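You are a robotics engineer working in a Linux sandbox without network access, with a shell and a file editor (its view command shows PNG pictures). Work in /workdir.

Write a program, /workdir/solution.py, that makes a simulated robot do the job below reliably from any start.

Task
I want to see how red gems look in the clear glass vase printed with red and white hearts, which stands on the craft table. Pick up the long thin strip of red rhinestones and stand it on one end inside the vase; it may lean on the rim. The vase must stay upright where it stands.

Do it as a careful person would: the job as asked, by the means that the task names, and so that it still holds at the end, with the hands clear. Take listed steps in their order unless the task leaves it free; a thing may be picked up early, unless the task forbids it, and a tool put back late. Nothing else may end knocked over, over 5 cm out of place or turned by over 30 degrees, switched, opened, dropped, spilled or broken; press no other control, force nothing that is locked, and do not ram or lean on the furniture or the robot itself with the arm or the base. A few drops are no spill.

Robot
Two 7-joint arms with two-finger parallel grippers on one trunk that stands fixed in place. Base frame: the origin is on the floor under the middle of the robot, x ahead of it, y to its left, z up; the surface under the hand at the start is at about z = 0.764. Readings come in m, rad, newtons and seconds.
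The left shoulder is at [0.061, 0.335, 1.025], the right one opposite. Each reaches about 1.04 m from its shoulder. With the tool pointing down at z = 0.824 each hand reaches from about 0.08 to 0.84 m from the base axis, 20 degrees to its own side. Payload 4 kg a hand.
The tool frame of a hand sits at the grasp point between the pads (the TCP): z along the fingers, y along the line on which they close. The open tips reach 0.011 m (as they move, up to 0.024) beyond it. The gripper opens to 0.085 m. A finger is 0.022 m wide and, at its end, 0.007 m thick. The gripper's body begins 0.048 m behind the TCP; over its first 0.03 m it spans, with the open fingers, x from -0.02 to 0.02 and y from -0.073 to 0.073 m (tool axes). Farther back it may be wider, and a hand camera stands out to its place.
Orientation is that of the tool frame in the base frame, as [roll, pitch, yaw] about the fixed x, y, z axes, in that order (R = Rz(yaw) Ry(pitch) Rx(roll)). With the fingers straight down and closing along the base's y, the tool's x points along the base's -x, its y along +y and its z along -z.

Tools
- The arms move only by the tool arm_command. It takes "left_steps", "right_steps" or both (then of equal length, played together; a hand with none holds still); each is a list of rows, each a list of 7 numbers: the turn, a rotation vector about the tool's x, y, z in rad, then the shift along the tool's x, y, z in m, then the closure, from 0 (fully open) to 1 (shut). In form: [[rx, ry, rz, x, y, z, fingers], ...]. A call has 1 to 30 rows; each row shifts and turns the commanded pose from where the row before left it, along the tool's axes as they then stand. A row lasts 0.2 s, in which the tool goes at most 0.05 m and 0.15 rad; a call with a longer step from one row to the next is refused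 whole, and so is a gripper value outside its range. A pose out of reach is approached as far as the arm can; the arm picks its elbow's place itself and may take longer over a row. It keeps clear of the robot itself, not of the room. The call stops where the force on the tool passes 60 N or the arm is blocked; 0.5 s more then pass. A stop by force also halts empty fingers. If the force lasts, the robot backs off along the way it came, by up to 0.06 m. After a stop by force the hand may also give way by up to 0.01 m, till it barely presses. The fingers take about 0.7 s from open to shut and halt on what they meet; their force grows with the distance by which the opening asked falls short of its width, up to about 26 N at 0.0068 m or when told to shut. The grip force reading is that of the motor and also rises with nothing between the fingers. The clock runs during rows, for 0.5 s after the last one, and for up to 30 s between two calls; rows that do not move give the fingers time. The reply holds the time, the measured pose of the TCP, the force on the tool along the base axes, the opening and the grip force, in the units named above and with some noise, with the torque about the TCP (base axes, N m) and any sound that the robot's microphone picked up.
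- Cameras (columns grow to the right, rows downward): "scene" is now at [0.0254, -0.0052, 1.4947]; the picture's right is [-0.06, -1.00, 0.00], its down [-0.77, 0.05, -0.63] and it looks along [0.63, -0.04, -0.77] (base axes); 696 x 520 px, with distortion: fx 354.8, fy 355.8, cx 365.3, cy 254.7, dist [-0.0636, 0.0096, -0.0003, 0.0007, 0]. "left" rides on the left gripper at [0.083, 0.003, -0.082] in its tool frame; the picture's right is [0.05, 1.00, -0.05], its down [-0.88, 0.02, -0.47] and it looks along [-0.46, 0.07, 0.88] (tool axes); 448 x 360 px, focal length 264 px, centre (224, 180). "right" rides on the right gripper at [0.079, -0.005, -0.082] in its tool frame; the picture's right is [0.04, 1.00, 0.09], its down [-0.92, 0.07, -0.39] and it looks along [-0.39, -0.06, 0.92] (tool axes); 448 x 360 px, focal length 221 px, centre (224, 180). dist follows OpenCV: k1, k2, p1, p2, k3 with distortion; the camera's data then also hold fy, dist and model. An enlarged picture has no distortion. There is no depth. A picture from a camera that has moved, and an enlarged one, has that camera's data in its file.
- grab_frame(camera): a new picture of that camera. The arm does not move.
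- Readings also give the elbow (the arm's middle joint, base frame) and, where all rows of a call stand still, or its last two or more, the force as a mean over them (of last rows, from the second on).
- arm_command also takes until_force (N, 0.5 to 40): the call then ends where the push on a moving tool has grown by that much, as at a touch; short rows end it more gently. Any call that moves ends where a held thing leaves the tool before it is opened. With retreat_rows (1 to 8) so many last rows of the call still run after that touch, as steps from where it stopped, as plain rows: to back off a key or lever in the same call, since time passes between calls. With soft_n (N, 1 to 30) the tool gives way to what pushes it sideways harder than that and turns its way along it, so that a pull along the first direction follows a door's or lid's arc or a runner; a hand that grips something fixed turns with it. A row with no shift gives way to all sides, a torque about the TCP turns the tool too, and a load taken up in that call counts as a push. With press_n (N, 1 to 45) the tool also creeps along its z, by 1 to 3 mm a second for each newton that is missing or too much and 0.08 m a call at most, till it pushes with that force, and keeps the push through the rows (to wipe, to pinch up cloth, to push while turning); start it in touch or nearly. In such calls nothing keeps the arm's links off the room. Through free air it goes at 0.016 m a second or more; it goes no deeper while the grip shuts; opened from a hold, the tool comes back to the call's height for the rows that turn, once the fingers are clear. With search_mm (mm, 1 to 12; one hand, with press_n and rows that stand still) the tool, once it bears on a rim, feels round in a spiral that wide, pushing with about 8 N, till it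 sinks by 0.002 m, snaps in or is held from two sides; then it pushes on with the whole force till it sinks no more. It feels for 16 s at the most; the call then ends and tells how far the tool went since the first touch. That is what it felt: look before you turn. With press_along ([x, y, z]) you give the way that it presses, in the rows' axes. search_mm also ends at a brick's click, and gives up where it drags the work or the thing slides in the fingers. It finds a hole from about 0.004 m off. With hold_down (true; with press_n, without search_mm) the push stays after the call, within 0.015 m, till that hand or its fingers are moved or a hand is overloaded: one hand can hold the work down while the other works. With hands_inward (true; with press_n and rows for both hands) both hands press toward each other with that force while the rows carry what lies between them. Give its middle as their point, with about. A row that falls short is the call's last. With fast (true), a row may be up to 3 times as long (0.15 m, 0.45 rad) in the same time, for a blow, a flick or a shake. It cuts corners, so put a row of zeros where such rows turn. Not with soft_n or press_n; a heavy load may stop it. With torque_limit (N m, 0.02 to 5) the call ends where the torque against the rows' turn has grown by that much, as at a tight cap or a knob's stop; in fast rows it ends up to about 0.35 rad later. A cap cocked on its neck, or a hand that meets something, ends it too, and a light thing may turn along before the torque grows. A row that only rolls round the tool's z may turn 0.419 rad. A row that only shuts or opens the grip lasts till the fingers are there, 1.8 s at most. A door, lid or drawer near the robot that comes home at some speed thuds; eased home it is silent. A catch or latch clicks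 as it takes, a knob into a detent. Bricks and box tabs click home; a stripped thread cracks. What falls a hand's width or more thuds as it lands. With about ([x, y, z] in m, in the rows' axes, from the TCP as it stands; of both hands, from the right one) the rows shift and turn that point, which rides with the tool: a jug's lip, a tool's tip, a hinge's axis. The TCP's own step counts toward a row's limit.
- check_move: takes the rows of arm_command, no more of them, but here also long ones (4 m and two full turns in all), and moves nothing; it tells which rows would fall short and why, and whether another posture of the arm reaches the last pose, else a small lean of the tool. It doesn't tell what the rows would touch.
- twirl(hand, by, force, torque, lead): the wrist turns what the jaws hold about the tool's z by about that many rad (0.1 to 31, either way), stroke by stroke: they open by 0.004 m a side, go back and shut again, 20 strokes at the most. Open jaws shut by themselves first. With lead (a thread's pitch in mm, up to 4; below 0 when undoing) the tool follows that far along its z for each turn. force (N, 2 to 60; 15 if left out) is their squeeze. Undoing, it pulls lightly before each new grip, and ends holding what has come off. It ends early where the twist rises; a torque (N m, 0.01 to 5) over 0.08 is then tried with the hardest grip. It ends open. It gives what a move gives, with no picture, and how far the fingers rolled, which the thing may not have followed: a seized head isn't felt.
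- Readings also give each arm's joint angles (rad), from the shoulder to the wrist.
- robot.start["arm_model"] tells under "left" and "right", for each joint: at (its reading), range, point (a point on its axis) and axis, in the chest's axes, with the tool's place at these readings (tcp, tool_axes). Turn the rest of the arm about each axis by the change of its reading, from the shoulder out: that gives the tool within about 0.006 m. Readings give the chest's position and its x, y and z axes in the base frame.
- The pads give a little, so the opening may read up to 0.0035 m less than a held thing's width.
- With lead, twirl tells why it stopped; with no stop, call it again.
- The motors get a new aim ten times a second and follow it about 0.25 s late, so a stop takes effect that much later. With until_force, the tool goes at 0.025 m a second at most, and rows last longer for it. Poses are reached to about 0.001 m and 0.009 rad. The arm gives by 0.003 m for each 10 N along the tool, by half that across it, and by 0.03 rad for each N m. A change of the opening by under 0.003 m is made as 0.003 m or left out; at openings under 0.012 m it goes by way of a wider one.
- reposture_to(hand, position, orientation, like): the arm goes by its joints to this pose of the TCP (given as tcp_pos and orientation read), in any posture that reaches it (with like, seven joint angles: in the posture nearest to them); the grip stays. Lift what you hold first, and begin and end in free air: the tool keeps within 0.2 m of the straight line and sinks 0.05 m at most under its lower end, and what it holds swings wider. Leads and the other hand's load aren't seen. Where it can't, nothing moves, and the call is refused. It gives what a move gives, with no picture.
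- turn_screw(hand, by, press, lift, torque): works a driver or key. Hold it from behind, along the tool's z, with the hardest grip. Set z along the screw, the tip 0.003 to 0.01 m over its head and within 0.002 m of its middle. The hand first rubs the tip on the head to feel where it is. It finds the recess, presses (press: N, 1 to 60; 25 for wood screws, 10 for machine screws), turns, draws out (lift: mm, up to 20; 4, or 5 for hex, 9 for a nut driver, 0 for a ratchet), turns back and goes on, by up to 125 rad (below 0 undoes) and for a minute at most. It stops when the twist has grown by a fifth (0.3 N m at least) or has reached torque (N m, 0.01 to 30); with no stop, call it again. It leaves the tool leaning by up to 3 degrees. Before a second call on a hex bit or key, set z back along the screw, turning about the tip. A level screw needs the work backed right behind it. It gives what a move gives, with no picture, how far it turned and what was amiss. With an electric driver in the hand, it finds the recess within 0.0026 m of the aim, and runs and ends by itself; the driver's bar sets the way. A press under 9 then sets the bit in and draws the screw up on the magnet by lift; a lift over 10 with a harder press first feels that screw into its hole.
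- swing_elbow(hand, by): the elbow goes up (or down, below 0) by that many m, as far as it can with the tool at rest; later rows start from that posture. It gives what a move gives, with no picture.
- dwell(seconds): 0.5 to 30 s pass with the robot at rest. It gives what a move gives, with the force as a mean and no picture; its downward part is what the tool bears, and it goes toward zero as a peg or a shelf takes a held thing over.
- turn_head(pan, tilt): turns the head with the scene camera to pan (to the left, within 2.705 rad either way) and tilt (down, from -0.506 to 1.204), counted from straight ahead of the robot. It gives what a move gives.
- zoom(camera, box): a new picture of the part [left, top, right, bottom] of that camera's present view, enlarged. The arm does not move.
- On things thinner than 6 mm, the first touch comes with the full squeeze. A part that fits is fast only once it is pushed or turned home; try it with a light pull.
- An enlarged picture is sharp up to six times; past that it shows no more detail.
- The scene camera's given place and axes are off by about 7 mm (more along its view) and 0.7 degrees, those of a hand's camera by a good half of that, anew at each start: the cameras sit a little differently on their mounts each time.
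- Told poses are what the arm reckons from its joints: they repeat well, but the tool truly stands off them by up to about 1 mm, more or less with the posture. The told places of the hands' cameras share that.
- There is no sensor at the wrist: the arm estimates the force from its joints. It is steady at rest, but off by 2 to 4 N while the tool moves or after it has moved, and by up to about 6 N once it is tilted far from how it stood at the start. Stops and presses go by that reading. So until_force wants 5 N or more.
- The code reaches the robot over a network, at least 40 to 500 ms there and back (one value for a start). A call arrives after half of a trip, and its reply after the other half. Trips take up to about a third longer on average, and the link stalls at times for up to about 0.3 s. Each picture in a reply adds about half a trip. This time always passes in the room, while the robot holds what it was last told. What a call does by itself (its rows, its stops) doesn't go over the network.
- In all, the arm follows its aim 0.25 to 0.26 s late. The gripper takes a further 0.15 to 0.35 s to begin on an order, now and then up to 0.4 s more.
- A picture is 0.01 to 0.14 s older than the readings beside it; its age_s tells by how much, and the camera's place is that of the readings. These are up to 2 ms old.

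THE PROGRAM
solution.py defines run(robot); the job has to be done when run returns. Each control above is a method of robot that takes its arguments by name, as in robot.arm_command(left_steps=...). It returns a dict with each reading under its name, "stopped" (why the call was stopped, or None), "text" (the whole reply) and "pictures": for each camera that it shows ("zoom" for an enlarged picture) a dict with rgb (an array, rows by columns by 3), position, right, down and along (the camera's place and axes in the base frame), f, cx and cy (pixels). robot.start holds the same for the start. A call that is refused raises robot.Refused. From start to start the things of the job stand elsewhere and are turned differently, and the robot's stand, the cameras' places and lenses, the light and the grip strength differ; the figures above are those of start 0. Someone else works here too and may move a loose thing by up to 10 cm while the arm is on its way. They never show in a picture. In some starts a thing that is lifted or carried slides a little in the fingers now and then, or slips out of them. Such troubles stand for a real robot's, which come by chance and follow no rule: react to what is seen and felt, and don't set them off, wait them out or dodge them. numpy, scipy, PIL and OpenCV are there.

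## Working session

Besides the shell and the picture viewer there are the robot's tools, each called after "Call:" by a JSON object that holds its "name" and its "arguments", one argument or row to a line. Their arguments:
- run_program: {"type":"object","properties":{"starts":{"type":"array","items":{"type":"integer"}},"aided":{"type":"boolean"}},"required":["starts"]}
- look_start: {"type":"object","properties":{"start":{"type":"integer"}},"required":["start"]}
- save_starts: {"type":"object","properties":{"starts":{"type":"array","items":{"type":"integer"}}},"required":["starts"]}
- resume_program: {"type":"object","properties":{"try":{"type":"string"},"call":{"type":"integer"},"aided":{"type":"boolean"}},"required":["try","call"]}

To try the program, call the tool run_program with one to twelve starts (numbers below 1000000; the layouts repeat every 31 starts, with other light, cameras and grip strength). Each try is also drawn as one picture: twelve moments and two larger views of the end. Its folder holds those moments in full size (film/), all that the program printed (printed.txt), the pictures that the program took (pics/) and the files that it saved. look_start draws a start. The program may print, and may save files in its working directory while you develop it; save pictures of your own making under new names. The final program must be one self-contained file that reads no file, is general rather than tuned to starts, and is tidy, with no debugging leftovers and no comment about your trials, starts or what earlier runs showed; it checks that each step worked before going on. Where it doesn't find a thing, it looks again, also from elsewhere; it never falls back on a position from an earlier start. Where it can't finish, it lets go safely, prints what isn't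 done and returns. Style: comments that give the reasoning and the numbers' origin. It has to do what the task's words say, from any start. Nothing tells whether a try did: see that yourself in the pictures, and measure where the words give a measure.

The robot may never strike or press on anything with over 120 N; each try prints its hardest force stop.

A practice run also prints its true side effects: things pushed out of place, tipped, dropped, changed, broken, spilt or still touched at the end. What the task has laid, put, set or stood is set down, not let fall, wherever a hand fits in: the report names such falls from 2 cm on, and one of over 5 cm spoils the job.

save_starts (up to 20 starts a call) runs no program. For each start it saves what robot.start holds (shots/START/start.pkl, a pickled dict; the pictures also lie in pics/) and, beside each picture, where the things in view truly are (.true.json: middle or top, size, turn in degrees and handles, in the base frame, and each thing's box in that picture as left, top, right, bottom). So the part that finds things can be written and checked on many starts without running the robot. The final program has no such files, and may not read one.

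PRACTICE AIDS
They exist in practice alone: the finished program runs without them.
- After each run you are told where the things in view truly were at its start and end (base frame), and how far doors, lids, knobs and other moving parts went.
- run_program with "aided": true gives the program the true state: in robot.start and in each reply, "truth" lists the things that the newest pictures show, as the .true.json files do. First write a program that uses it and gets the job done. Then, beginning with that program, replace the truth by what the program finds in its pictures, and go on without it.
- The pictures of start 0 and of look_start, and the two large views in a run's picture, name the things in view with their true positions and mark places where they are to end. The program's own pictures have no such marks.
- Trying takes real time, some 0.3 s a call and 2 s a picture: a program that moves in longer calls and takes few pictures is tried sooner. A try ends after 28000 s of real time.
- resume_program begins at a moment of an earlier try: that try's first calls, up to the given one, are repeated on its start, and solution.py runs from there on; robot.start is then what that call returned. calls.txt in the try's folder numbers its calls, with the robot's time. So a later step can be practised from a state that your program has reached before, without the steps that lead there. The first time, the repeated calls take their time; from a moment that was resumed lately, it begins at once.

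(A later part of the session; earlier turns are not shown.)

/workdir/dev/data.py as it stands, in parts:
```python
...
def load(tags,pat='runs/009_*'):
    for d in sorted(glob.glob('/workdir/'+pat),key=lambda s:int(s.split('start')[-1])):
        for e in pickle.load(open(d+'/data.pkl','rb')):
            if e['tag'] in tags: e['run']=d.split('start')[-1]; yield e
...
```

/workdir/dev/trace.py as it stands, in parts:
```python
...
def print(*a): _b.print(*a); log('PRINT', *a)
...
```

```bash
cd /workdir && cat dev/p1_vision.py; cat dev/build.sh; cat dev/plan.py; cat dev/sab.py; cat dev/trace.py
```

```text
"""Stand the rhinestone strip on one end inside the heart-print vase.

The right hand pinches the strip by its edges near one end, swings it round,
tips the wrist up so that it hangs, and lowers it into the vase. The left hand
only lends its camera: it watches the vase and the hanging strip from the side.
Lengths are in m, angles in rad, forces in N.
"""
import cv2
import numpy as np
from scipy.optimize import least_squares
from scipy.spatial.transform import Rotation

UP = np.array([0.0, 0.0, 1.0])

# Sizes of the two things.
STRIP_LENGTH, STRIP_WIDTH, STRIP_THICKNESS = 0.26, 0.008, 0.003
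VASE_RADIUS, VASE_HEIGHT, VASE_FLOOR = 0.0425, 0.146, 0.012

# The robot. Its nearly shut fingertips stand 0.024 beyond the TCP, so a strip
# pinched off the table passes between the pads at PINCH (tool axes).
FULL_OPENING, FINGER_REACH = 0.085, 0.024
PINCH = np.array([0.0, 0.0, FINGER_REACH - STRIP_THICKNESS / 2])
RIGHT_SHOULDER = np.array([0.061, -0.335, 1.025])
# The stated height of the table. It may be 1 cm off; the first touch corrects it.
STATED_TABLE = 0.764

# The stub left above the pinch lets the strip slide a little and still be held.
STUB = 0.03
# So the free end clears a thing by this much even if the whole stub has slid through.
TIP_CLEARANCE = STUB + 0.01
# The strip is swung round here: before the robot, at half the right arm's reach.
TURNING_PLACE = np.array([0.52, -0.08, 0.0])
# Joint moves may sink by 0.05. From this height they still clear the things
# on the table, the tallest of which is about as tall as the standing strip.
TRAVEL_HEIGHT = 0.34
# How far the strip leans when it is let go. Less than the 0.28 that takes it
# from the middle of the vase's floor to the rim, so the hand never levers on it.
LEAN = 0.24
# The force reading is off by up to 4 N in motion; this much more is a touch.
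TOUCH_FORCE = 6
ATTEMPTS = 8


# ---------------------------------------------------------------- geometry

def unit(v):
    return np.asarray(v, float) / np.linalg.norm(v)


def level(v):
    """The horizontal unit vector along v."""
    return unit([v[0], v[1], 0.0])


def heading(angle):
    """Horizontal unit vector(s) at this angle from the base's x."""
    return np.stack([np.cos(angle), np.sin(angle), np.zeros_like(angle)], -1)


def at_height(point, z):
    return np.array([point[0], point[1], z])


def turn(vector):
    return Rotation.from_rotvec(vector).as_matrix()


def turn_between(a, b):
    """Rotation vector, in a's axes, that takes the axes a to the axes b."""
    return Rotation.from_matrix(a.T @ b).as_rotvec()


def axes_from(x, z):
    return np.column_stack([x, np.cross(z, x), z])


def square(centre, radius, step):
    """A level grid of points round centre; x grows by column, y by row."""
    ticks = np.arange(-round(radius / step), round(radius / step) + 1) * step
    x, y = np.meshgrid(ticks, ticks)
    return np.asarray(centre) + np.stack([x, y, np.zeros_like(x)], -1)


def project(picture, points):
    """Pixels (column, row) of base-frame points."""
    rays = np.asarray(points, float) - picture["position"]
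    depth = np.maximum(rays @ picture["along"], 1e-3)
    # Clipped to just outside any view, where the distortion model still holds.
    x = np.clip(rays @ picture["right"] / depth, -2, 2)
    y = np.clip(rays @ picture["down"] / depth, -2, 2)
    if picture.get("dist") is not None:
        k1, k2, p1, p2, k3 = picture["dist"]
        r2 = x * x + y * y
        gain = 1 + r2 * (k1 + r2 * (k2 + r2 * k3))
        x, y = (x * gain + 2 * p1 * x * y + p2 * (r2 + 2 * x * x),
                y * gain + 2 * p2 * x * y + p1 * (r2 + 2 * y * y))
    return np.stack([picture["cx"] + picture["f"] * x,
                     picture["cy"] + picture.get("fy", picture["f"]) * y], -1)


# ------------------------------------------------------------------ vision
# Colours are compared as logarithms: a difference is then a ratio, which
# exposure and colour cast leave alone.

DARK = 12  # added to all grey levels, so that the grain of dark parts is no contrast


def log_colour(picture):
    return np.log(picture["rgb"].astype(np.float32) + DARK)


def ramp(value, low, high):
    return np.clip((value - low) / (high - low), 0, 1)


def sample(picture, image, points):
    """Values of image (made from picture) at a 2-D array of points; 0 outside."""
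    pixels = (project(picture, points) - 0.5).astype(np.float32)
    return cv2.remap(image, pixels, None, cv2.INTER_LINEAR)


def in_view(picture, points):
    rows, columns = picture["rgb"].shape[:2]
    pixels = project(picture, points)
    return np.all((pixels > 1) & (pixels < [columns - 1, rows - 1]), -1)


def pixels_per_metre(picture, point):
    return picture["f"] / np.linalg.norm(point - picture["position"])


def disc(diameter):
    size = max(3, int(diameter) | 1)
    return cv2.getStructuringElement(cv2.MORPH_ELLIPSE, (size, size))


def strip_likeness(plan, seen, step):
    """0 to 1 for each cell of a top view: does the strip run along its row here?

    On paper the strip is redder than both its sides, on dark wood it is
    brighter than both and still reddish. That holds for either face of it.
    """
    plan = cv2.blur(plan, (int(0.006 / step) | 1, int(0.004 / step) | 1))
    gap = round(1.25 * STRIP_WIDTH / step)
    one, other = (plan - np.roll(plan, by, 0) for by in (gap, -gap))
    redder = np.minimum(one[..., 0] - one[..., 1], other[..., 0] - other[..., 1])
    brighter = np.minimum(one[..., 0], other[..., 0])
    # Over dark wood the camera may burn the strip out; its hue then tells nothing.
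    reddish = np.maximum(ramp(plan[..., 0] - plan[..., 1], 0.02, 0.12),
                         ramp(plan[..., 0], np.log(235 + DARK), np.log(250 + DARK)))
    likeness = np.maximum(ramp(redder, 0.04, 0.14), ramp(brighter, 0.15, 0.4) * reddish)
    # The trim of a box is a red line too, but its two sides differ.
    sides_differ = ramp(np.sqrt(np.square(one - other) @ np.ones(3, np.float32)), 0.25, 0.6)
    seen = seen & np.roll(seen, gap, 0) & np.roll(seen, -gap, 0)
    return (likeness * (1 - 0.5 * sides_differ) * seen).astype(np.float32)


def best_runs(values):
    """Sum, first and last column of the stretch with the greatest sum in each row."""
    total = np.cumsum(values, axis=1)
    gain = total - np.minimum.accumulate(total, axis=1)
    last = gain.argmax(1)
    first = np.where(np.arange(total.shape[1]) <= last[:, None], total, np.inf).argmin(1)
    return gain.max(1), first, last


def find_strip(picture, centre, radius, step=0.002, angles=np.radians(np.arange(-90, 90, 1.5))):
    """Score and visible ends of the strip lying on the table round centre.

    The score is the length of clearly seen strip that the match is worth.
    Angles 1.5 degrees apart leave the ends within 2 mm of the line.
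    """
    centre = centre + STRIP_THICKNESS / 2 * UP
    points = square(centre, radius, step)
    plan = sample(picture, log_colour(picture), points)
    seen = cv2.erode(in_view(picture, points).astype(np.uint8), disc(5))
    size, middle = plan.shape[1::-1], len(plan) // 2
    # Weights across the line: a peak on its middle, less the like lines 1 to
    # 2 cm beside it that a print has and the strip has not.
    offsets = np.arange(-round(0.02 / step), round(0.02 / step) + 1) * step
    peak, beside = np.exp(-(offsets / 0.002) ** 2), np.abs(offsets) > 0.01
    across = peak / peak.sum() - beside / beside.sum()
    best_score, best_ends = -np.inf, None
    for angle in angles:
        spin = cv2.getRotationMatrix2D((middle, middle), np.degrees(angle), 1)
        likeness = strip_likeness(cv2.warpAffine(plan, spin, size),
                                  cv2.warpAffine(seen, spin, size, flags=cv2.INTER_NEAREST), step)
        # Across a paper's edge the likeness falls to 0.5, which has to count for the run.
        gain, first, last = best_runs(cv2.filter2D(likeness, -1, across[:, None]) - 0.3)
        too_long = np.maximum((last - first) * step - 1.1 * STRIP_LENGTH, 0)
        score = gain * step / 0.7 - 2 * too_long
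        row = score.argmax()
        if score[row] > best_score:
            along = np.array([[first[row]], [last[row]]]) + 0.5 - middle
            cells = along * heading(angle) + (row - middle) * heading(angle + np.pi / 2)
            best_score, best_ends = score[row], centre + step * cells
    return best_score, best_ends


def heart_density(picture, near):
    """0 to 1 for each pixel: are there small red marks on a colourless ground?"""
    colour, scale = log_colour(picture), pixels_per_metre(picture, near)
    pale = (np.ptp(colour, axis=2) < 0.25) & (colour[..., 1] > np.median(colour[..., 1]))
    if pale.any():
        colour = colour - np.median(colour[pale], axis=0)
    redness = cv2.GaussianBlur(colour[..., 0] - colour[..., 1], (0, 0), 0.9)
    # A heart is about 7 mm wide, so a disc of 12 mm leaves only what is behind it.
    ground = cv2.morphologyEx(redness, cv2.MORPH_OPEN, disc(0.012 * scale))
    marks = redness - ground - np.median(redness - ground)
    hearts = ramp(marks, 0.07, 0.16) * (1 - ramp(ground, 0.08, 0.2))
    return ramp(cv2.GaussianBlur(hearts, (0, 0), 0.005 * scale), 0.01, 0.1)


def find_hearts(picture, centre, radius):
    """Score and foot of the vase-sized patch of hearts that has none round it."""
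    feet = square(centre, radius, 0.005).reshape(-1, 1, 3)
    sideways = np.cross(UP, feet - picture["position"])
    sideways /= np.linalg.norm(sideways, axis=-1, keepdims=True)
    density = heart_density(picture, centre)

    def mean_over(offsets, heights):
        offset, height = (grid.reshape(-1, 1) for grid in np.meshgrid(offsets, heights))
        return sample(picture, density, feet + offset * sideways + height * UP).mean(1)

    body = np.linspace(0.01, 0.7 * VASE_HEIGHT, 8)
    width = np.linspace(-0.75, 0.75, 7) * VASE_RADIUS
    clear = VASE_RADIUS + np.array([0.012, 0.022])
    around = mean_over(clear, body) + mean_over(-clear, body) + mean_over(width, -clear)
    score = mean_over(width, body) - around / 2
    return score.max(), feet[score.argmax(), 0]


def fit_vase_outline(picture, foot):
    """Score and foot of the cylinder, near foot, whose outline lies on the picture's edges."""
    grey = cv2.GaussianBlur(log_colour(picture).mean(2), (0, 0), 0.6)
    dx, dy = (cv2.Scharr(grey, -1, *order, scale=1 / 32) for order in ((1, 0), (0, 1)))
    # Edge directions as doubled angles: glass shows bright and dark edges alike.
    strength = dx * dx + dy * dy + 0.02 ** 2
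    edges = cv2.GaussianBlur(np.dstack([dx * dx - dy * dy, 2 * dx * dy]) / strength[..., None],
                             (0, 0), 0.8)
    toward = np.arctan2(*(picture["position"] - foot)[1::-1])
    wall = np.linspace(0.025, VASE_HEIGHT, 16)[:, None] * UP
    # The middle of the rim's glass, the near edge of the narrower foot, both walls.
    curves = [(VASE_RADIUS - 0.0015) * heading(np.linspace(0, 2 * np.pi, 61)) + VASE_HEIGHT * UP,
              (VASE_RADIUS - 0.004) * heading(toward + np.linspace(-1, 1, 21)) + 0.002 * UP,
              VASE_RADIUS * heading(toward + np.pi / 2) + wall,
              VASE_RADIUS * heading(toward - np.pi / 2) + wall]
    points = np.vstack([(curve[1:] + curve[:-1]) / 2 for curve in curves])
    tangents = np.vstack([np.diff(project(picture, foot + curve), axis=0) for curve in curves])
    doubled = 2 * np.arctan2(tangents[:, 0], -tangents[:, 1])
    wanted = np.column_stack([np.cos(doubled), np.sin(doubled)]) / len(points)
    feet = square(foot, 0.04, 0.0015).reshape(-1, 1, 3)
    # Its size may be some percent off, or seem so while the table's height is in doubt.
    score = np.max([np.tensordot(sample(picture, edges, feet + size * points), wanted)
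                    for size in np.linspace(0.94, 1.06, 7)], axis=0)
    return score.max(), feet[score.argmax(), 0]


def thin_part(picture, image, near):
    """What is left of image without all that is wider than twice the strip."""
    return cv2.morphologyEx(image, cv2.MORPH_TOPHAT,
                            disc(2 * STRIP_WIDTH * pixels_per_metre(picture, near)))


def thin_change(picture, before, near):
    """0 to 1 for each pixel: has something thin, so no shadow, come into this unmoved view?"""
    change = cv2.GaussianBlur(log_colour(picture) - log_colour(before), (0, 0), 0.8)
    change = np.linalg.norm(change - np.median(change, axis=(0, 1)), axis=2)
    return cv2.GaussianBlur(ramp(thin_part(picture, change, near), 0.08, 0.25), (0, 0), 0.8)


def find_hanging_tip(picture, before, pinch, axes):
    """Length seen of the strip that is pinched in a tool with these axes, and its free end.

    Between flat pads it can only slide along or swing in the tool's x-z plane,
    so one view from the side fixes it. The offsets allow for the camera's error.
    """
    offset, swing = (grid.reshape(-1, 1, 1) for grid in np.meshgrid(
        np.arange(-0.015, 0.0151, 0.0015), np.arange(-0.6, 0.601, 0.005)))
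    run = np.arange(0.03, STRIP_LENGTH + 0.01, 0.002)
    lines = (pinch + offset * axes[:, 2]
             + run[:, None] * (np.sin(swing) * axes[:, 2] - np.cos(swing) * axes[:, 0]))
    found = sample(picture, thin_change(picture, before, pinch), lines)
    # The sum grows along the strip and falls past it, so it peaks at the tip.
    total = np.cumsum((found - 0.4) * in_view(picture, lines), axis=1)
    line, last = np.unravel_index(total.argmax(), total.shape)
    return total[line, last] * 0.002 / 0.6, lines[line, last]


def standing_score(picture, vase):
    """0 to 1: does an unbroken red line run from the vase's floor out through its mouth?"""
    colour = log_colour(picture)
    redness = cv2.GaussianBlur(colour[..., 0] - colour[..., 1:].mean(2), (0, 0), 0.8)
    thin_red = thin_part(picture, redness, vase)
    # Low enough for the strip's back, which is only pale pink.
    thin_red = ramp(thin_red - np.median(thin_red), 0.03, 0.1)
    ring = (VASE_RADIUS - 0.005) * heading(np.linspace(0, 2 * np.pi, 72, endpoint=False))
    feet = square(vase + VASE_FLOOR * UP, VASE_RADIUS, 0.005).reshape(-1, 1, 3)
    directions = (vase + VASE_HEIGHT * UP + ring - feet).reshape(-1, 1, 3)
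    directions /= np.linalg.norm(directions, axis=-1, keepdims=True)
    lines = (np.repeat(feet, len(ring), 0)
             + np.linspace(0.02, STRIP_LENGTH - 0.02, 60)[:, None] * directions)
    # Its worst third counts, so a strip across the mouth or behind the vase doesn't pass.
    return sample(picture, thin_red, lines).reshape(len(lines), 3, -1).mean(2).min(1).max()
#!/bin/sh
# usage: build.sh [extra files...]   (no args: final program)
cd /workdir && cat dev/p1_vision.py dev/p2_task.py "$@" > solution.py && python3 -c "import ast;ast.parse(open('solution.py').read())" && wc -l solution.py
_PLAN={0:('drop',1),1:('blind',),2:('dropmove',3),3:('dropmove',5),8:('drop',5),11:('drop',5),14:('vaseoff',.05,-.085),7:('vaseoff',-.09,.04)}

_V = [(0.938,0.012),(0.844,-0.055),(0.911,0.073),(0.86,-0.096),(0.894,0.127),(0.96,-0.072),(0.978,-0.098),(0.956,-0.093),(0.903,-0.24),(0.913,0.035),(0.819,-0.117),(0.86,-0.109),(0.95,0.11),(0.897,-0.015),(0.901,-0.084),(0.976,-0.071)]
_C = {'n': 0, 'mode': None}
def _mode():
    if _C['mode'] is None:
        _C['mode'] = _PLAN.get(int(np.linalg.norm(np.array(_V) - _T['h']['centre'][:2], axis=1).argmin()), ('none',)); print('TEST', _C['mode'])
    return _C['mode']
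_carry = Job.carry
def _c(self, *a, **k):
    _C['n'] += 1; m = _mode()
    if m[0] == 'swing' and _C['n'] == 5: self.swing = m[1]
    if m[0] == 'dropmove' and _C['n'] == m[1]: self.hand.opening = .0125
    _carry(self, *a, **k)
    if m[0] == 'drop' and _C['n'] == m[1]:
        self.hand.set_opening(.0125); self.hand.set_opening(.0075); _carry(self, *a, **k)
    if m[0] == 'setback' and _C['n'] == m[1]: raise Setback('test')
Job.carry = _c
_plan = Job.plan_grip
def _p(self, ends):
    e, t = _plan(self, ends)
    if _mode()[0] == 'tilt' and not _C['n']: t = 0.4
    if _mode()[0] == 'far' and not _C['n']: e = e[::-1]
    return e, t
Job.plan_grip = _p
_guess = Job.vase_guesses
def _g(self):
    for v in _guess(self):
        if _mode()[0] == 'blind' and not _C['n'] and not np.allclose(v[:2], v[:2].round(1)): continue
        yield v
Job.vase_guesses = _g
_swing = Job.swing_round
def _s(self):
    _swing(self)
    if _mode()[0] == 'vaseoff' and _C['n'] == 4:
        self.vase = self.vase + [*_mode()[1:], 0]; self.post_watcher()
Job.swing_round = _s


# ---- development tracing (not part of the final program)
import builtins as _b, pickle as _pk, time as _tm, traceback as _tb
np.set_printoptions(precision=4, suppress=True, linewidth=200)
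_LOG = open('log.txt', 'w'); _DATA = []; _T = {}; _S = {'tag': [], 'job': None}
def log(*a): _b.print(*a, file=_LOG, flush=True)
def print(*a): _b.print(*a); log('PRINT', *a)
def _short(v):
    if isinstance(v, dict): return '<pic>'
    if isinstance(v, tuple): return ' '.join(_short(x) for x in v)
    if isinstance(v, (float, np.floating)): return '%.4f' % v
    return str(v).replace('\n', '')
def _truth(o):
    for t in o.get('truth', []) or []:
        if t['name'] in ('rhinestone strip', 'heart print vase'): _T[t['name'][0]] = t
def _wrap(f, name):
    def g(*a, **k):
        t = _tm.process_time(); _S['tag'].append(name)
        if a and isinstance(a[0], Job): _S['job'] = a[0]; log('>', name)
        try: r = f(*a, **k)
        finally: _S['tag'].pop()
        if r is not None: log('  =', name, _short(r), '(%.1fs)' % (_tm.process_time() - t))
        if name in _VIS: _DATA.append(dict(tag=name, ctx=list(_S['tag']), args=a, result=r, T=dict(_T)))
        return r
    return g
_VIS = ['find_strip', 'find_hearts', 'fit_vase_outline', 'find_hanging_tip', 'standing_score']
for _n in _VIS: globals()[_n] = _wrap(globals()[_n], _n)
for _n in ['post_watcher', 'locate_vase', 'watch_vase', 'locate_strip', 'plan_grip', 'look_again', 'look_closely', 'offset_from_pinch', 'touch_table', 'straddle', 'pinch', 'swing_round', 'hang_into_vase', 'line_up', 'set_down', 'let_go', 'put_back', 'strip_stands']:
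    if hasattr(Job, _n): setattr(Job, _n, _wrap(getattr(Job, _n), _n))
Arm.squeeze = _wrap(Arm.squeeze, 'squeeze')
class _Proxy:
    def __init__(s, r): s._r = r; s.start = r.start; s.Refused = r.Refused; _truth(r.start)
    def __getattr__(s, n):
        def f(**k):
            o = getattr(s._r, n)(**k); _truth(o)
            if n in ('grab_frame', 'zoom'):
                log('   ', n, k, *[(t['centre'], t.get('yaw'), t.get('foot_top_z')) for t in _T.values()])
            elif 'time' in o:
                h = k.get('hand') or ('left' if 'left_steps' in k else 'right')
                log('   ', n[:3], h[0], o['time'], o[h + '_tcp_pos'], 'F', o[h + '_contact_force'], 'w', o[h + '_grip_width'], o[h + '_grasp_force'], 'q', o[h + '_joint angles'], 'e', o[h + '_elbow'], o['stopped'] or '', *[l for l in o['text'].split('\n') if not l.startswith(('left', 'right', 'time', 'chest', 'head', 'stopped'))])
            return o
        return f
_run = run
def run(robot):
    try: _run(_Proxy(robot))
    except Exception: log(_tb.format_exc()); raise
    finally: _pk.dump(_DATA, open('data.pkl', 'wb'))
```

```bash
cd /workdir && dev/lg 013_start70 170 | head -150
```

```text
> let_go
> strip_stands
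> locate_vase
    zoom scene ([0.586, -0.179, 0.753], 168.0, [0.752, 0.755]) ([0.903, -0.24, 0.825], 153.0, [0.752, 0.898])
  = find_hearts 0.9893 [ 0.865 -0.24   0.764]
PRINT TEST ('drop', 5)
> watch_vase
> post_watcher
    grab_frame left ([0.586, -0.179, 0.753], 168.0, [0.752, 0.755]) ([0.903, -0.24, 0.825], 153.0, [0.752, 0.898])
    rep l 5.7 [0.6882, 0.1223, 1.1505] F [-3.3, 0.6, -2.8] w 0.0851 0.0 
    zoom left ([0.586, -0.179, 0.753], 168.0, [0.752, 0.755]) ([0.903, -0.24, 0.825], 153.0, [0.752, 0.898])
  = find_hearts 0.9024 [ 0.885 -0.21   0.764]
  = fit_vase_outline 0.4882 [ 0.894  -0.2265  0.764 ]
  = watch_vase <pic>
  = locate_vase <pic>
  = strip_stands False
> locate_strip
    grab_frame right ([0.586, -0.179, 0.753], 168.0, [0.752, 0.755]) ([0.903, -0.24, 0.825], 153.0, [0.752, 0.898])
  = find_strip 0.2437 [[ 0.4499 -0.1515  0.7655] [ 0.6984 -0.2043  0.7655]]
  = locate_strip [[ 0.4499 -0.1515  0.7655] [ 0.6984 -0.2043  0.7655]]
> plan_grip
  = plan_grip [[ 0.4499 -0.1515  0.7655] [ 0.6984 -0.2043  0.7655]] 0.0000
> straddle
    rep r 11.4 [0.4748, -0.1596, 1.1037] F [-0.4, -1.1, -0.8] w 0.0851 0.1 
    arm r 13.1 [0.4795, -0.1574, 0.9066] F [1.6, -0.3, -0.3] w 0.0851 0.1 
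    arm r 13.9 [0.4791, -0.1579, 0.9066] F [0.9, -0.9, -0.7] w 0.0851 0.1 
> look_again
    grab_frame right ([0.586, -0.179, 0.753], 168.0, [0.752, 0.755]) ([0.903, -0.24, 0.825], 153.0, [0.752, 0.898])
  = find_strip 0.2338 [[ 0.4542 -0.1504  0.7655] [ 0.6949 -0.2015  0.7655]]
  = look_again [[ 0.4542 -0.1504  0.7655] [ 0.6949 -0.2015  0.7655]]
> offset_from_pinch
  = offset_from_pinch 0.0041 0.0022
    arm r 16.5 [0.4791, -0.1579, 0.9066] F [1.3, -0.9, -0.7] w 0.0318 0.1 
    arm r 20.8 [0.4838, -0.1568, 0.8162] F [1.1, -0.5, -1.6] w 0.0318 0.1 
> look_closely
    grab_frame right ([0.586, -0.179, 0.753], 168.0, [0.752, 0.755]) ([0.903, -0.24, 0.825], 153.0, [0.752, 0.898])
  = find_strip 0.1361 [[ 0.4528 -0.1501  0.7655] [ 0.5946 -0.1802  0.7655]]
  = look_closely [[ 0.4528 -0.1501  0.7655] [ 0.5946 -0.1802  0.7655]]
> offset_from_pinch
  = offset_from_pinch -0.0018 0.0001
> touch_table
    arm r 26.1 [0.4836, -0.1568, 0.7756] F [0.4, -0.1, -0.3] w 0.0318 0.0 stopped in row 23 (right hand): the force on the tool changed by as much as was asked; the comma
> look_closely
    grab_frame right ([0.586, -0.179, 0.753], 168.0, [0.752, 0.755]) ([0.903, -0.24, 0.825], 153.0, [0.752, 0.898])
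  = find_strip 0.0832 [[ 0.4568 -0.1528  0.7531] [ 0.552  -0.1713  0.7531]]
  = look_closely [[ 0.4568 -0.1528  0.7531] [ 0.552  -0.1713  0.7531]]
> offset_from_pinch
  = offset_from_pinch 0.0029 -0.0012
  = straddle 0.0271
> pinch
    arm r 29.0 [0.4841, -0.1559, 0.7763] F [0.3, 0.0, 2.4] w 0.008 8.8 
    arm r 30.6 [0.4837, -0.1572, 0.7765] F [0.4, -1.8, 2.8] w 0.008 2.4 
    arm r 31.4 [0.4837, -0.1572, 0.7765] F [0.7, -1.7, 2.8] w 0.008 2.7 
  = squeeze 4.6333
> swing_round
    arm r 33.0 [0.4834, -0.1571, 0.8755] F [0.2, 0.5, -1.6] w 0.008 2.4 
    arm r 34.6 [0.4221, -0.0596, 0.8749] F [0.6, -0.5, -1.5] w 0.008 2.7 
    arm r 37.9 [0.5376, 0.0179, 0.8758] F [-0.7, -1.4, -2.0] w 0.008 2.9 
    arm r 41.1 [0.6189, -0.0948, 0.8754] F [1.1, -0.1, -2.0] w 0.008 2.5 
> hang_into_vase
    arm r 45.1 [0.7235, -0.2033, 1.17] F [0.6, -2.0, 0.3] w 0.008 2.5 
    arm r 47.1 [0.7234, -0.2031, 1.17] F [0.4, -2.3, 0.3] w 0.0129 0.1  heard: thud
    arm r 49.3 [0.7234, -0.2031, 1.17] F [0.5, -2.4, 0.4] w 0.0077 0.1 
    arm r 50.1 [0.7234, -0.203, 1.17] F [0.5, -2.3, 0.2] w 0.0077 0.2 
    arm r 50.9 [0.7234, -0.203, 1.17] F [0.4, -2.2, 0.4] w 0.0077 0.0 
    arm r 51.7 [0.7234, -0.203, 1.17] F [0.4, -2.2, 0.4] w 0.0077 0.1 
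  = squeeze 0.1000
PRINT Setback: the strip slipped out of the fingers.
    arm r 52.5 [0.7234, -0.203, 1.17] F [0.5, -2.3, 0.3] w 0.0077 0.0 
    arm r 53.3 [0.7234, -0.2031, 1.17] F [0.6, -2.2, 0.1] w 0.0077 0.0 
  = squeeze 0.0333
> let_go
    arm r 56.3 [0.7234, -0.203, 1.17] F [0.3, -2.1, 0.1] w 0.0851 0.0 
> strip_stands
> locate_vase
> watch_vase
    zoom left ([0.745, -0.28, 0.759], -96.0, [0.752, 0.765]) ([0.903, -0.24, 0.825], 153.0, [0.752, 0.898])
  = find_hearts 0.8886 [ 0.894  -0.2265  0.7516]
  = fit_vase_outline 0.5449 [ 0.9    -0.2385  0.7516]
  = watch_vase <pic>
  = locate_vase <pic>
  = strip_stands False
> locate_strip
    grab_frame right ([0.745, -0.28, 0.759], -96.0, [0.752, 0.765]) ([0.903, -0.24, 0.825], 153.0, [0.752, 0.898])
  = find_strip 0.0217 [[ 1.085  -0.1463  0.7531] [ 1.0871 -0.1862  0.7531]]
    grab_frame scene ([0.745, -0.28, 0.759], -96.0, [0.752, 0.765]) ([0.903, -0.24, 0.825], 153.0, [0.752, 0.898])
  = find_strip 0.0314 [[ 1.0624 -0.1795  0.7531] [ 1.0843 -0.0615  0.7531]]
    rep r 68.2 [0.4003, -0.1995, 1.0911] F [0.1, -0.2, -0.8] w 0.0851 0.1 
    grab_frame right ([0.745, -0.28, 0.759], -96.0, [0.752, 0.765]) ([0.903, -0.24, 0.825], 153.0, [0.752, 0.898])
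  = find_strip 0.2280 [[ 0.7322 -0.4064  0.7531] [ 0.7526 -0.1472  0.7531]]
  = locate_strip [[ 0.7322 -0.4064  0.7531] [ 0.7526 -0.1472  0.7531]]
> plan_grip
  = plan_grip [[ 0.7322 -0.4064  0.7531] [ 0.7526 -0.1472  0.7531]] 0.0000
> straddle
    rep r 82.5 [0.5097, -0.3623, 1.0916] F [1.6, 0.5, -0.7] w 0.0851 0.1 
    arm r 84.7 [0.7355, -0.3769, 0.8945] F [0.8, -0.3, -1.0] w 0.0851 0.0 
    arm r 85.5 [0.7346, -0.3768, 0.8938] F [1.0, 0.4, -0.5] w 0.0851 0.1 
> look_again
    grab_frame right ([0.745, -0.28, 0.759], -96.0, [0.752, 0.765]) ([0.903, -0.24, 0.825], 153.0, [0.752, 0.898])
  = find_strip 0.2156 [[ 0.733  -0.3854  0.7531] [ 0.7575 -0.1527  0.7531]]
  = look_again [[ 0.733  -0.3854  0.7531] [ 0.7575 -0.1527  0.7531]]
> offset_from_pinch
  = offset_from_pinch 0.0213 0.0007
    arm r 88.3 [0.7346, -0.3766, 0.8941] F [1.3, 0.4, -0.5] w 0.0318 0.1 
    arm r 92.7 [0.7364, -0.3552, 0.8036] F [0.8, 0.1, -1.0] w 0.0318 0.0 
> look_closely
    grab_frame right ([0.745, -0.28, 0.759], -96.0, [0.752, 0.765]) ([0.903, -0.24, 0.825], 153.0, [0.752, 0.898])
  = find_strip 0.1105 [[ 0.7344 -0.369   0.7531] [ 0.7487 -0.2438  0.7531]]
  = look_closely [[ 0.7344 -0.369   0.7531] [ 0.7487 -0.2438  0.7531]]
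> offset_from_pinch
  = offset_from_pinch 0.0161 0.0004
    arm r 94.2 [0.7379, -0.3393, 0.8043] F [0.9, -1.2, 0.4] w 0.0318 0.0 
> look_closely
    grab_frame right ([0.745, -0.28, 0.759], -96.0, [0.752, 0.765]) ([0.903, -0.24, 0.825], 153.0, [0.752, 0.898])
  = find_strip 0.1468 [[ 0.7327 -0.3995  0.7531] [ 0.7509 -0.2264  0.7531]]
  = look_closely [[ 0.7327 -0.3995  0.7531] [ 0.7509 -0.2264  0.7531]]
> offset_from_pinch
  = offset_from_pinch -0.0303 -0.0011
    arm r 96.2 [0.7361, -0.37, 0.8038] F [0.6, -1.4, -2.0] w 0.0318 0.0 
> look_closely
    grab_frame right ([0.745, -0.28, 0.759], -96.0, [0.752, 0.765]) ([0.903, -0.24, 0.825], 153.0, [0.752, 0.898])
  = find_strip 0.0768 [[ 0.738  -0.3402  0.7531] [ 0.7474 -0.2577  0.7531]]
  = look_closely [[ 0.738  -0.3402  0.7531] [ 0.7474 -0.2577  0.7531]]
> offset_from_pinch
  = offset_from_pinch 0.0598 0.0015
    arm r 99.5 [0.7418, -0.3105, 0.8038] F [0.2, -0.7, -1.5] w 0.0318 0.1 
> look_closely
    grab_frame right ([0.745, -0.28, 0.759], -96.0, [0.752, 0.765]) ([0.903, -0.24, 0.825], 153.0, [0.752, 0.898])
  = find_strip 0.1759 [[ 0.7312 -0.4093  0.7531] [ 0.7533 -0.1985  0.7531]]
  = look_closely [[ 0.7312 -0.4093  0.7531] [ 0.7533 -0.1985  0.7531]]
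> offset_from_pinch
  = offset_from_pinch -0.0694 0.0003
> touch_table
    arm r 103.9 [0.7418, -0.3103, 0.7754] F [0.7, -0.1, -0.4] w 0.0325 0.3 stopped in row 18 (right hand): the force on the tool changed by as much as was asked; the comm
> look_closely
    grab_frame right ([0.745, -0.28, 0.759], -96.0, [0.752, 0.765]) ([0.903, -0.24, 0.825], 153.0, [0.752, 0.898])
  = find_strip 0.1204 [[ 0.7324 -0.411   0.7529] [ 0.7489 -0.2398  0.7529]]
  = look_closely [[ 0.7324 -0.411   0.7529] [ 0.7489 -0.2398  0.7529]]
> offset_from_pinch
  = offset_from_pinch -0.0711 -0.0004
PRINT Setback: the strip does not lie between the fingers.
> let_go
    arm r 106.4 [0.7414, -0.3107, 0.934] F [0.0, -0.1, -1.9] w 0.0318 0.0 
    arm r 107.8 [0.7403, -0.3102, 0.995] F [-0.7, -0.1, -1.5] w 0.0318 0.1 
PRINT Setback: the right arm fell short of its aim.
> let_go
    arm r 108.8 [0.739, -0.3111, 0.9988] F [-1.1, -0.8, -1.3] w 0.0318 0.1 
PRINT Setback: the right arm fell short of its aim.
> let_go
    arm r 109.8 [0.7385, -0.3106, 1.004] F [0.6, -0.8, -0.8] w 0.0318 0.0 
```

```bash
cd /workdir && cat dev/data.py; cat dev/lg; cat dev/sum.py; ls; ls -d */013_start70; ls */013_start70 */013_start70/pics | head -80; cat mont.py
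```

```text
import pickle,glob,cv2,sys,numpy as np
sys.path.insert(0,'/workdir')
from mont import mont
def load(tags,pat='runs/009_*'):
    for d in sorted(glob.glob('/workdir/'+pat),key=lambda s:int(s.split('start')[-1])):
        for e in pickle.load(open(d+'/data.pkl','rb')):
            if e['tag'] in tags: e['run']=d.split('start')[-1]; yield e
def bgr(p): return np.ascontiguousarray(p['rgb'][...,::-1])
import json
def from_file(f):
    j=json.load(open(f[:-4]+'.json')); p={k:(np.array(v) if isinstance(v,list) else v) for k,v in j.items()}
    p['rgb']=cv2.imread(f)[...,::-1].copy(); return p
def wash(p,k=.65,b=.8):
    a=p['rgb'].astype(np.float32); g=a.mean(2,keepdims=True); a=cv2.GaussianBlur(g+k*(a-g),(0,0),b)+np.random.default_rng(0).normal(0,1.5,a.shape)
    return dict(p,rgb=np.clip(a,0,255).astype(np.uint8))
#!/bin/sh
sed -e 's/ q \[.*\] e \[[^]]*\]//' -e "s/{'camera': '\([a-z]*\)'[^}]*}/\1/" -e 's/ ([0-9.]*s)$//' /workdir/runs/$1/log.txt | cut -c1-${2:-170}
import sys,glob,re
for d in sorted(glob.glob(f'/workdir/runs/{sys.argv[1]}_*'),key=lambda s:(s.split('_start')[0],int(s.split('start')[-1]))):
    t=open(d+'/log.txt').read(); g=lambda n:' '.join('%.2f'%float(x) for x in re.findall(r'= %s (\S+)'%n,t))
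    sd=t.split('> set_down')[-1].split('\n')[1] if '> set_down' in t else ''
    print(d.split('/')[-1],'| H',g('find_hearts'),'| O',g('fit_vase_outline'),'| S',g('find_strip'),'\n    sq',g('squeeze'),'| stub',re.findall(r'= straddle (\S+)',t),'| tip',g('find_hanging_tip'),re.findall(r'= line_up (\S+)',t),'| stand',g('standing_score'),'| floorstop' if 'stopped' in sd else '', [x for x in re.findall(r'PRINT (.*)',t) if not x.startswith('Done')])
dev
mont.py
pics
runs
shots
solution.py
start0
runs/013_start70
runs/013_start70:
calls.txt
data.pkl
film
film.png
log.txt
pics
printed.txt
solution.py

runs/013_start70/pics:
000_left.json
000_left.png
000_right.json
000_right.png
000_scene.json
000_scene.png
001_zoom.json
001_zoom.png
002_left.json
002_left.png
005_zoom.json
005_zoom.png
006_right.json
006_right.png
011_right.json
011_right.png
015_right.json
015_right.png
018_right.json
018_right.png
040_zoom.json
040_zoom.png
041_right.json
041_right.png
042_scene.json
042_scene.png
045_right.json
045_right.png
050_right.json
050_right.png
054_right.json
054_right.png
057_right.json
057_right.png
059_right.json
059_right.png
062_right.json
062_right.png
064_right.json
064_right.png
import sys,cv2,numpy as np
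def mont(ims,cols,out):
    h=max(i.shape[0] for i in ims); w=max(i.shape[1] for i in ims)
    rows=(len(ims)+cols-1)//cols
    M=np.zeros((rows*h,cols*w,3),np.uint8)
    for k,i in enumerate(ims):
        M[k//cols*h:k//cols*h+i.shape[0],k%cols*w:k%cols*w+i.shape[1]]=i
    cv2.imwrite(out,M)
if __name__=='__main__':
    ims=[]
    for f in sys.argv[3:]:
        i=cv2.imread(f); cv2.putText(i,f[-40:],(4,14),0,0.45,(0,255,255),1); ims.append(i)
    mont(ims,int(sys.argv[2]),sys.argv[1])
```

```bash
cd /workdir/runs/013_start70/pics && python3 /workdir/mont.py /workdir/pics/m70.png 3 045_right.png 050_right.png 054_right.png 057_right.png 059_right.png 062_right.png
```

```text
(no output)
```

View /workdir/pics/m70.png

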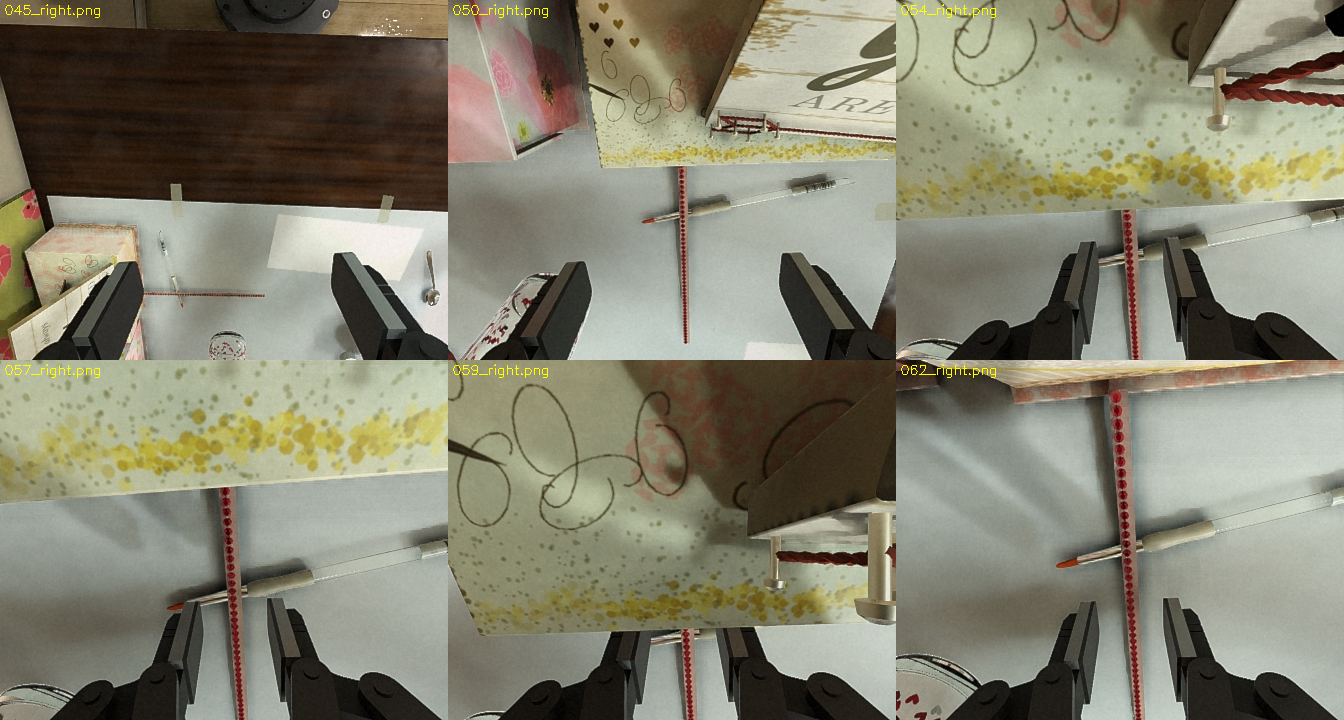

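```bash
cd /workdir && ls shots | tr '\n' ' '; python3 - <<'E'
import json,glob
for s in sorted(glob.glob('shots/*'),key=lambda s:int(s.split('/')[1])):
    n=int(s.split('/')[1])
    if n>15: continue
    f=glob.glob(s+'/pics/*scene*.true.json')[0]
    j=json.load(open(f)); j=j if isinstance(j,list) else j.get('things',j)
    if n==0:
        for t in j: print(t)
    print(n,[(t['name'][:6],t['centre'],t.get('yaw')) for t in j if t['name'] in('rhinestone strip','heart print vase')])
E
```

```text
0 1 10 11 12 13 14 15 2 3 4 5 6 7 8 9 {'name': 'rhinestone strip', 'centre': [0.625, -0.15, 0.765], 'size': [0.26, 0.008, 0.003], 'yaw': 174.0, 'tilt': 0, 'foot_top_z': [0.764, 0.766], 'box': [399, 215, 404, 289]}
{'name': 'heart print vase', 'centre': [0.938, 0.012, 0.837], 'size': [0.085, 0.085, 0.146], 'yaw': -169.0, 'tilt': 0, 'foot_top_z': [0.764, 0.909], 'box': [321, 129, 352, 185]}
{'name': 'string art plaque', 'centre': [0.702, -0.39, 0.917], 'size': [0.13, 0.139, 0.015], 'yaw': 174.0, 'tilt': 64, 'foot_top_z': [0.851, 0.982], 'box': [473, 156, 517, 218]}
0 [('rhines', [0.625, -0.15, 0.765], 174.0), ('heart ', [0.938, 0.012, 0.837], -169.0)]
1 [('rhines', [0.66, -0.097, 0.77], 179.0), ('heart ', [0.844, -0.055, 0.842], -84.0)]
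2 [('rhines', [0.785, -0.186, 0.758], -3.0), ('heart ', [0.911, 0.073, 0.829], -83.0)]
3 [('rhines', [0.673, -0.228, 0.756], -1.0), ('heart ', [0.86, -0.096, 0.827], -102.0)]
4 [('rhines', [0.651, -0.095, 0.762], 29.0), ('heart ', [0.894, 0.127, 0.833], 174.0)]
5 [('rhines', [0.619, -0.143, 0.754], 12.0), ('heart ', [0.96, -0.072, 0.826], -37.0)]
6 [('rhines', [0.637, -0.165, 0.759], -2.0), ('heart ', [0.978, -0.098, 0.831], -158.0)]
7 [('rhines', [0.639, -0.202, 0.765], -13.0), ('heart ', [0.956, -0.093, 0.837], 89.0)]
8 [('rhines', [0.586, -0.18, 0.753], 168.0), ('heart ', [0.903, -0.24, 0.825], 153.0)]
9 [('rhines', [0.83, -0.114, 0.759], 174.0), ('heart ', [0.913, 0.035, 0.831], -58.0)]
10 [('rhines', [0.606, -0.186, 0.758], 164.0), ('heart ', [0.819, -0.117, 0.829], 96.0)]
11 [('rhines', [0.587, -0.127, 0.753], -41.0), ('heart ', [0.86, -0.109, 0.824], 79.0)]
12 [('rhines', [0.601, -0.093, 0.751], 165.0), ('heart ', [0.95, 0.11, 0.823], -28.0)]
13 [('rhines', [0.637, -0.201, 0.77], 0.0), ('heart ', [0.897, -0.015, 0.841], -144.0)]
14 [('rhines', [0.623, -0.124, 0.76], -136.0), ('heart ', [0.901, -0.084, 0.831], -8.0)]
15 [('rhines', [0.632, -0.251, 0.755], -152.0), ('heart ', [0.976, -0.071, 0.826], 84.0)]
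```

View /workdir/start0/pics/000_scene.png

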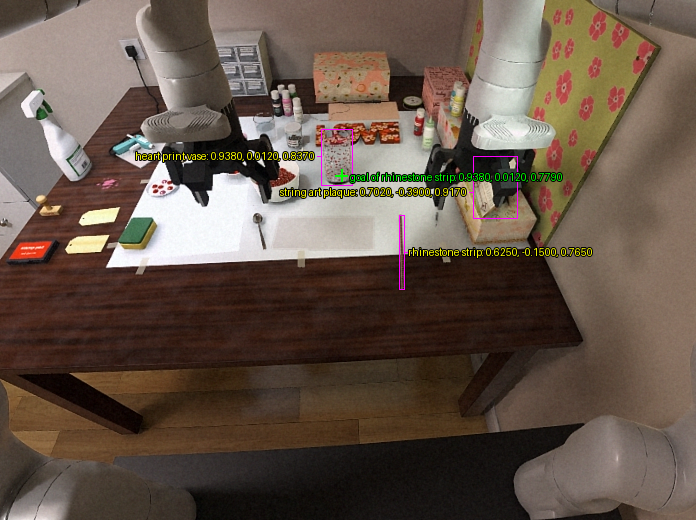

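```bash
cd /workdir && for d in runs/01[123]_*; do echo -n "$(basename $d) "; grep -o '= straddle .*' $d/log.txt | tail -1 | cut -c1-18 | tr '\n' ' '; grep -o '= line_up .*' $d/log.txt | tail -1 | cut -c1-17| tr '\n' ' '; grep -A1 '> set_down' $d/log.txt | tail -1 | sed -e 's/ q \[.*\] e \[[^]]*\]//' | cut -c1-110; echo; done | grep -v '^$'
```

```text
011_start31 = straddle 0.0303  = line_up 0.2380      arm r 64.0 [0.9163, 0.0083, 1.0083] F [-0.4, 3.1, 3.0] w 0.0081 6.5 stopped in row 19 (right hand): the fo
011_start32 = straddle 0.0303  = line_up 0.2360      arm r 72.1 [0.8167, -0.062, 1.0179] F [0.5, 1.6, -1.2] w 0.008 3.0 stopped in row 17 (right hand): the for
011_start33 = straddle 0.0286  = line_up 0.2380      arm r 105.0 [0.8897, 0.0642, 1.0058] F [0.5, 0.0, 1.5] w 0.0081 3.6 stopped in row 18 (right hand): the fo
011_start34 = straddle 0.0311  = line_up 0.2261      arm r 81.8 [0.8339, -0.1022, 0.9945] F [-0.6, -2.4, 3.9] w 0.0079 3.7 stopped in row 20 (right hand): the 
011_start35 = straddle 0.0307  = line_up 0.2300      arm r 78.2 [0.8696, 0.1166, 0.9973] F [-4.2, -1.7, 3.7] w 0.0079 3.3 
011_start36 = straddle 0.0272  = line_up 0.2360      arm r 86.4 [0.9342, -0.0739, 1.0008] F [-3.2, -1.7, 2.1] w 0.0081 3.9 stopped in row 19 (right hand): the 
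011_start38 = straddle 0.0307  = line_up 0.2340      arm r 81.2 [0.9357, -0.0929, 1.0075] F [1.1, 1.4, -0.6] w 0.008 4.0 stopped in row 19 (right hand): the fo
011_start41 = straddle 0.0311  = line_up 0.2300      arm r 69.1 [0.7983, -0.1186, 0.9949] F [-2.3, 0.7, 2.8] w 0.0082 2.0 stopped in row 20 (right hand): the f
011_start42 = straddle 0.0279  = line_up 0.2360      arm r 67.7 [0.838, -0.1097, 0.9862] F [3.6, -1.3, 1.5] w 0.008 2.2 
011_start43 = straddle 0.0335  = line_up 0.2220      arm r 97.8 [0.9315, 0.1002, 0.9873] F [0.3, 0.3, 4.7] w 0.008 7.6 stopped in row 20 (right hand): the forc
011_start45 = straddle 0.0289  = line_up 0.2180      arm r 74.9 [0.8848, -0.0993, 0.9997] F [-3.7, -0.3, 2.7] w 0.008 4.8 stopped in row 22 (right hand): the f
011_start46 = straddle 0.0281  = line_up 0.2280      arm r 84.0 [0.9554, -0.0815, 0.9959] F [-1.5, 2.3, -0.1] w 0.0081 3.0 stopped in row 21 (right hand): the 
012_start62 = straddle 0.0293  = line_up 0.2240      arm r 110.2 [0.9151, 0.0018, 1.0065] F [-2.7, 2.8, 1.9] w 0.0081 6.9 stopped in row 20 (right hand): the f
012_start66 = straddle 0.0304  = line_up 0.2300      arm r 109.5 [0.871, 0.1115, 1.0019] F [1.9, -1.0, 5.8] w 0.0079 3.1 stopped in row 20 (right hand): the fo
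012_start67 = straddle 0.0272  = line_up 0.2320      arm r 154.4 [0.9353, -0.0776, 1.0018] F [3.4, -0.2, 5.3] w 0.008 7.5 stopped in row 19 (right hand): the f
012_start68 = straddle 0.0318  
012_start69 = straddle 0.0295  = line_up 0.2341  
012_start71 = straddle 0.0283  = line_up 0.2300      arm r 178.3 [0.8924, 0.0286, 1.0091] F [-3.9, -2.8, 0.9] w 0.0081 3.9 stopped in row 14 (right hand): the 
012_start72 = straddle 0.0272  = line_up 0.2320      arm r 69.8 [0.7989, -0.1206, 0.9937] F [-2.8, 1.8, 4.3] w 0.0081 4.8 
012_start75 = straddle 0.0298  = line_up 0.2360      arm r 66.6 [0.8718, -0.0161, 1.0136] F [-2.6, 1.8, 2.1] w 0.0079 3.3 stopped in row 18 (right hand): the f
013_start62 = straddle 0.0286  = line_up 0.2280      arm r 116.6 [0.917, -0.001, 1.008] F [-4.1, 4.0, 2.2] w 0.0081 3.9 stopped in row 19 (right hand): the for
013_start63 = straddle 0.0375  = line_up 0.2300      arm r 74.2 [0.8158, -0.0561, 1.0029] F [3.0, -1.3, -0.1] w 0.008 3.3 stopped in row 20 (right hand): the f
013_start64 = straddle 0.0289  = line_up 0.2320      arm r 130.0 [0.8906, 0.0597, 1.001] F [-0.4, -0.6, 3.8] w 0.008 7.6 stopped in row 20 (right hand): the fo
013_start65 = straddle 0.0299  = line_up 0.2300      arm r 155.1 [0.836, -0.0931, 0.9945] F [-1.9, 3.6, 2.4] w 0.0079 5.1 stopped in row 21 (right hand): the f
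013_start69 = straddle 0.0298  = line_up 0.2300      arm r 100.1 [0.9345, -0.0892, 1.0026] F [1.1, 0.7, 1.2] w 0.008 7.0 stopped in row 21 (right hand): the fo
013_start70 = straddle 0.0271  
013_start73 = straddle 0.0306  = line_up 0.2300      arm r 147.4 [0.8339, -0.1118, 0.9945] F [0.6, -3.6, 2.8] w 0.0081 3.4 stopped in row 19 (right hand): the 
013_start76 = straddle 0.0299  = line_up 0.2260      arm r 106.8 [0.8788, -0.0913, 0.9983] F [2.7, -1.8, 7.3] w 0.0081 5.3 stopped in row 22 (right hand): the 
```

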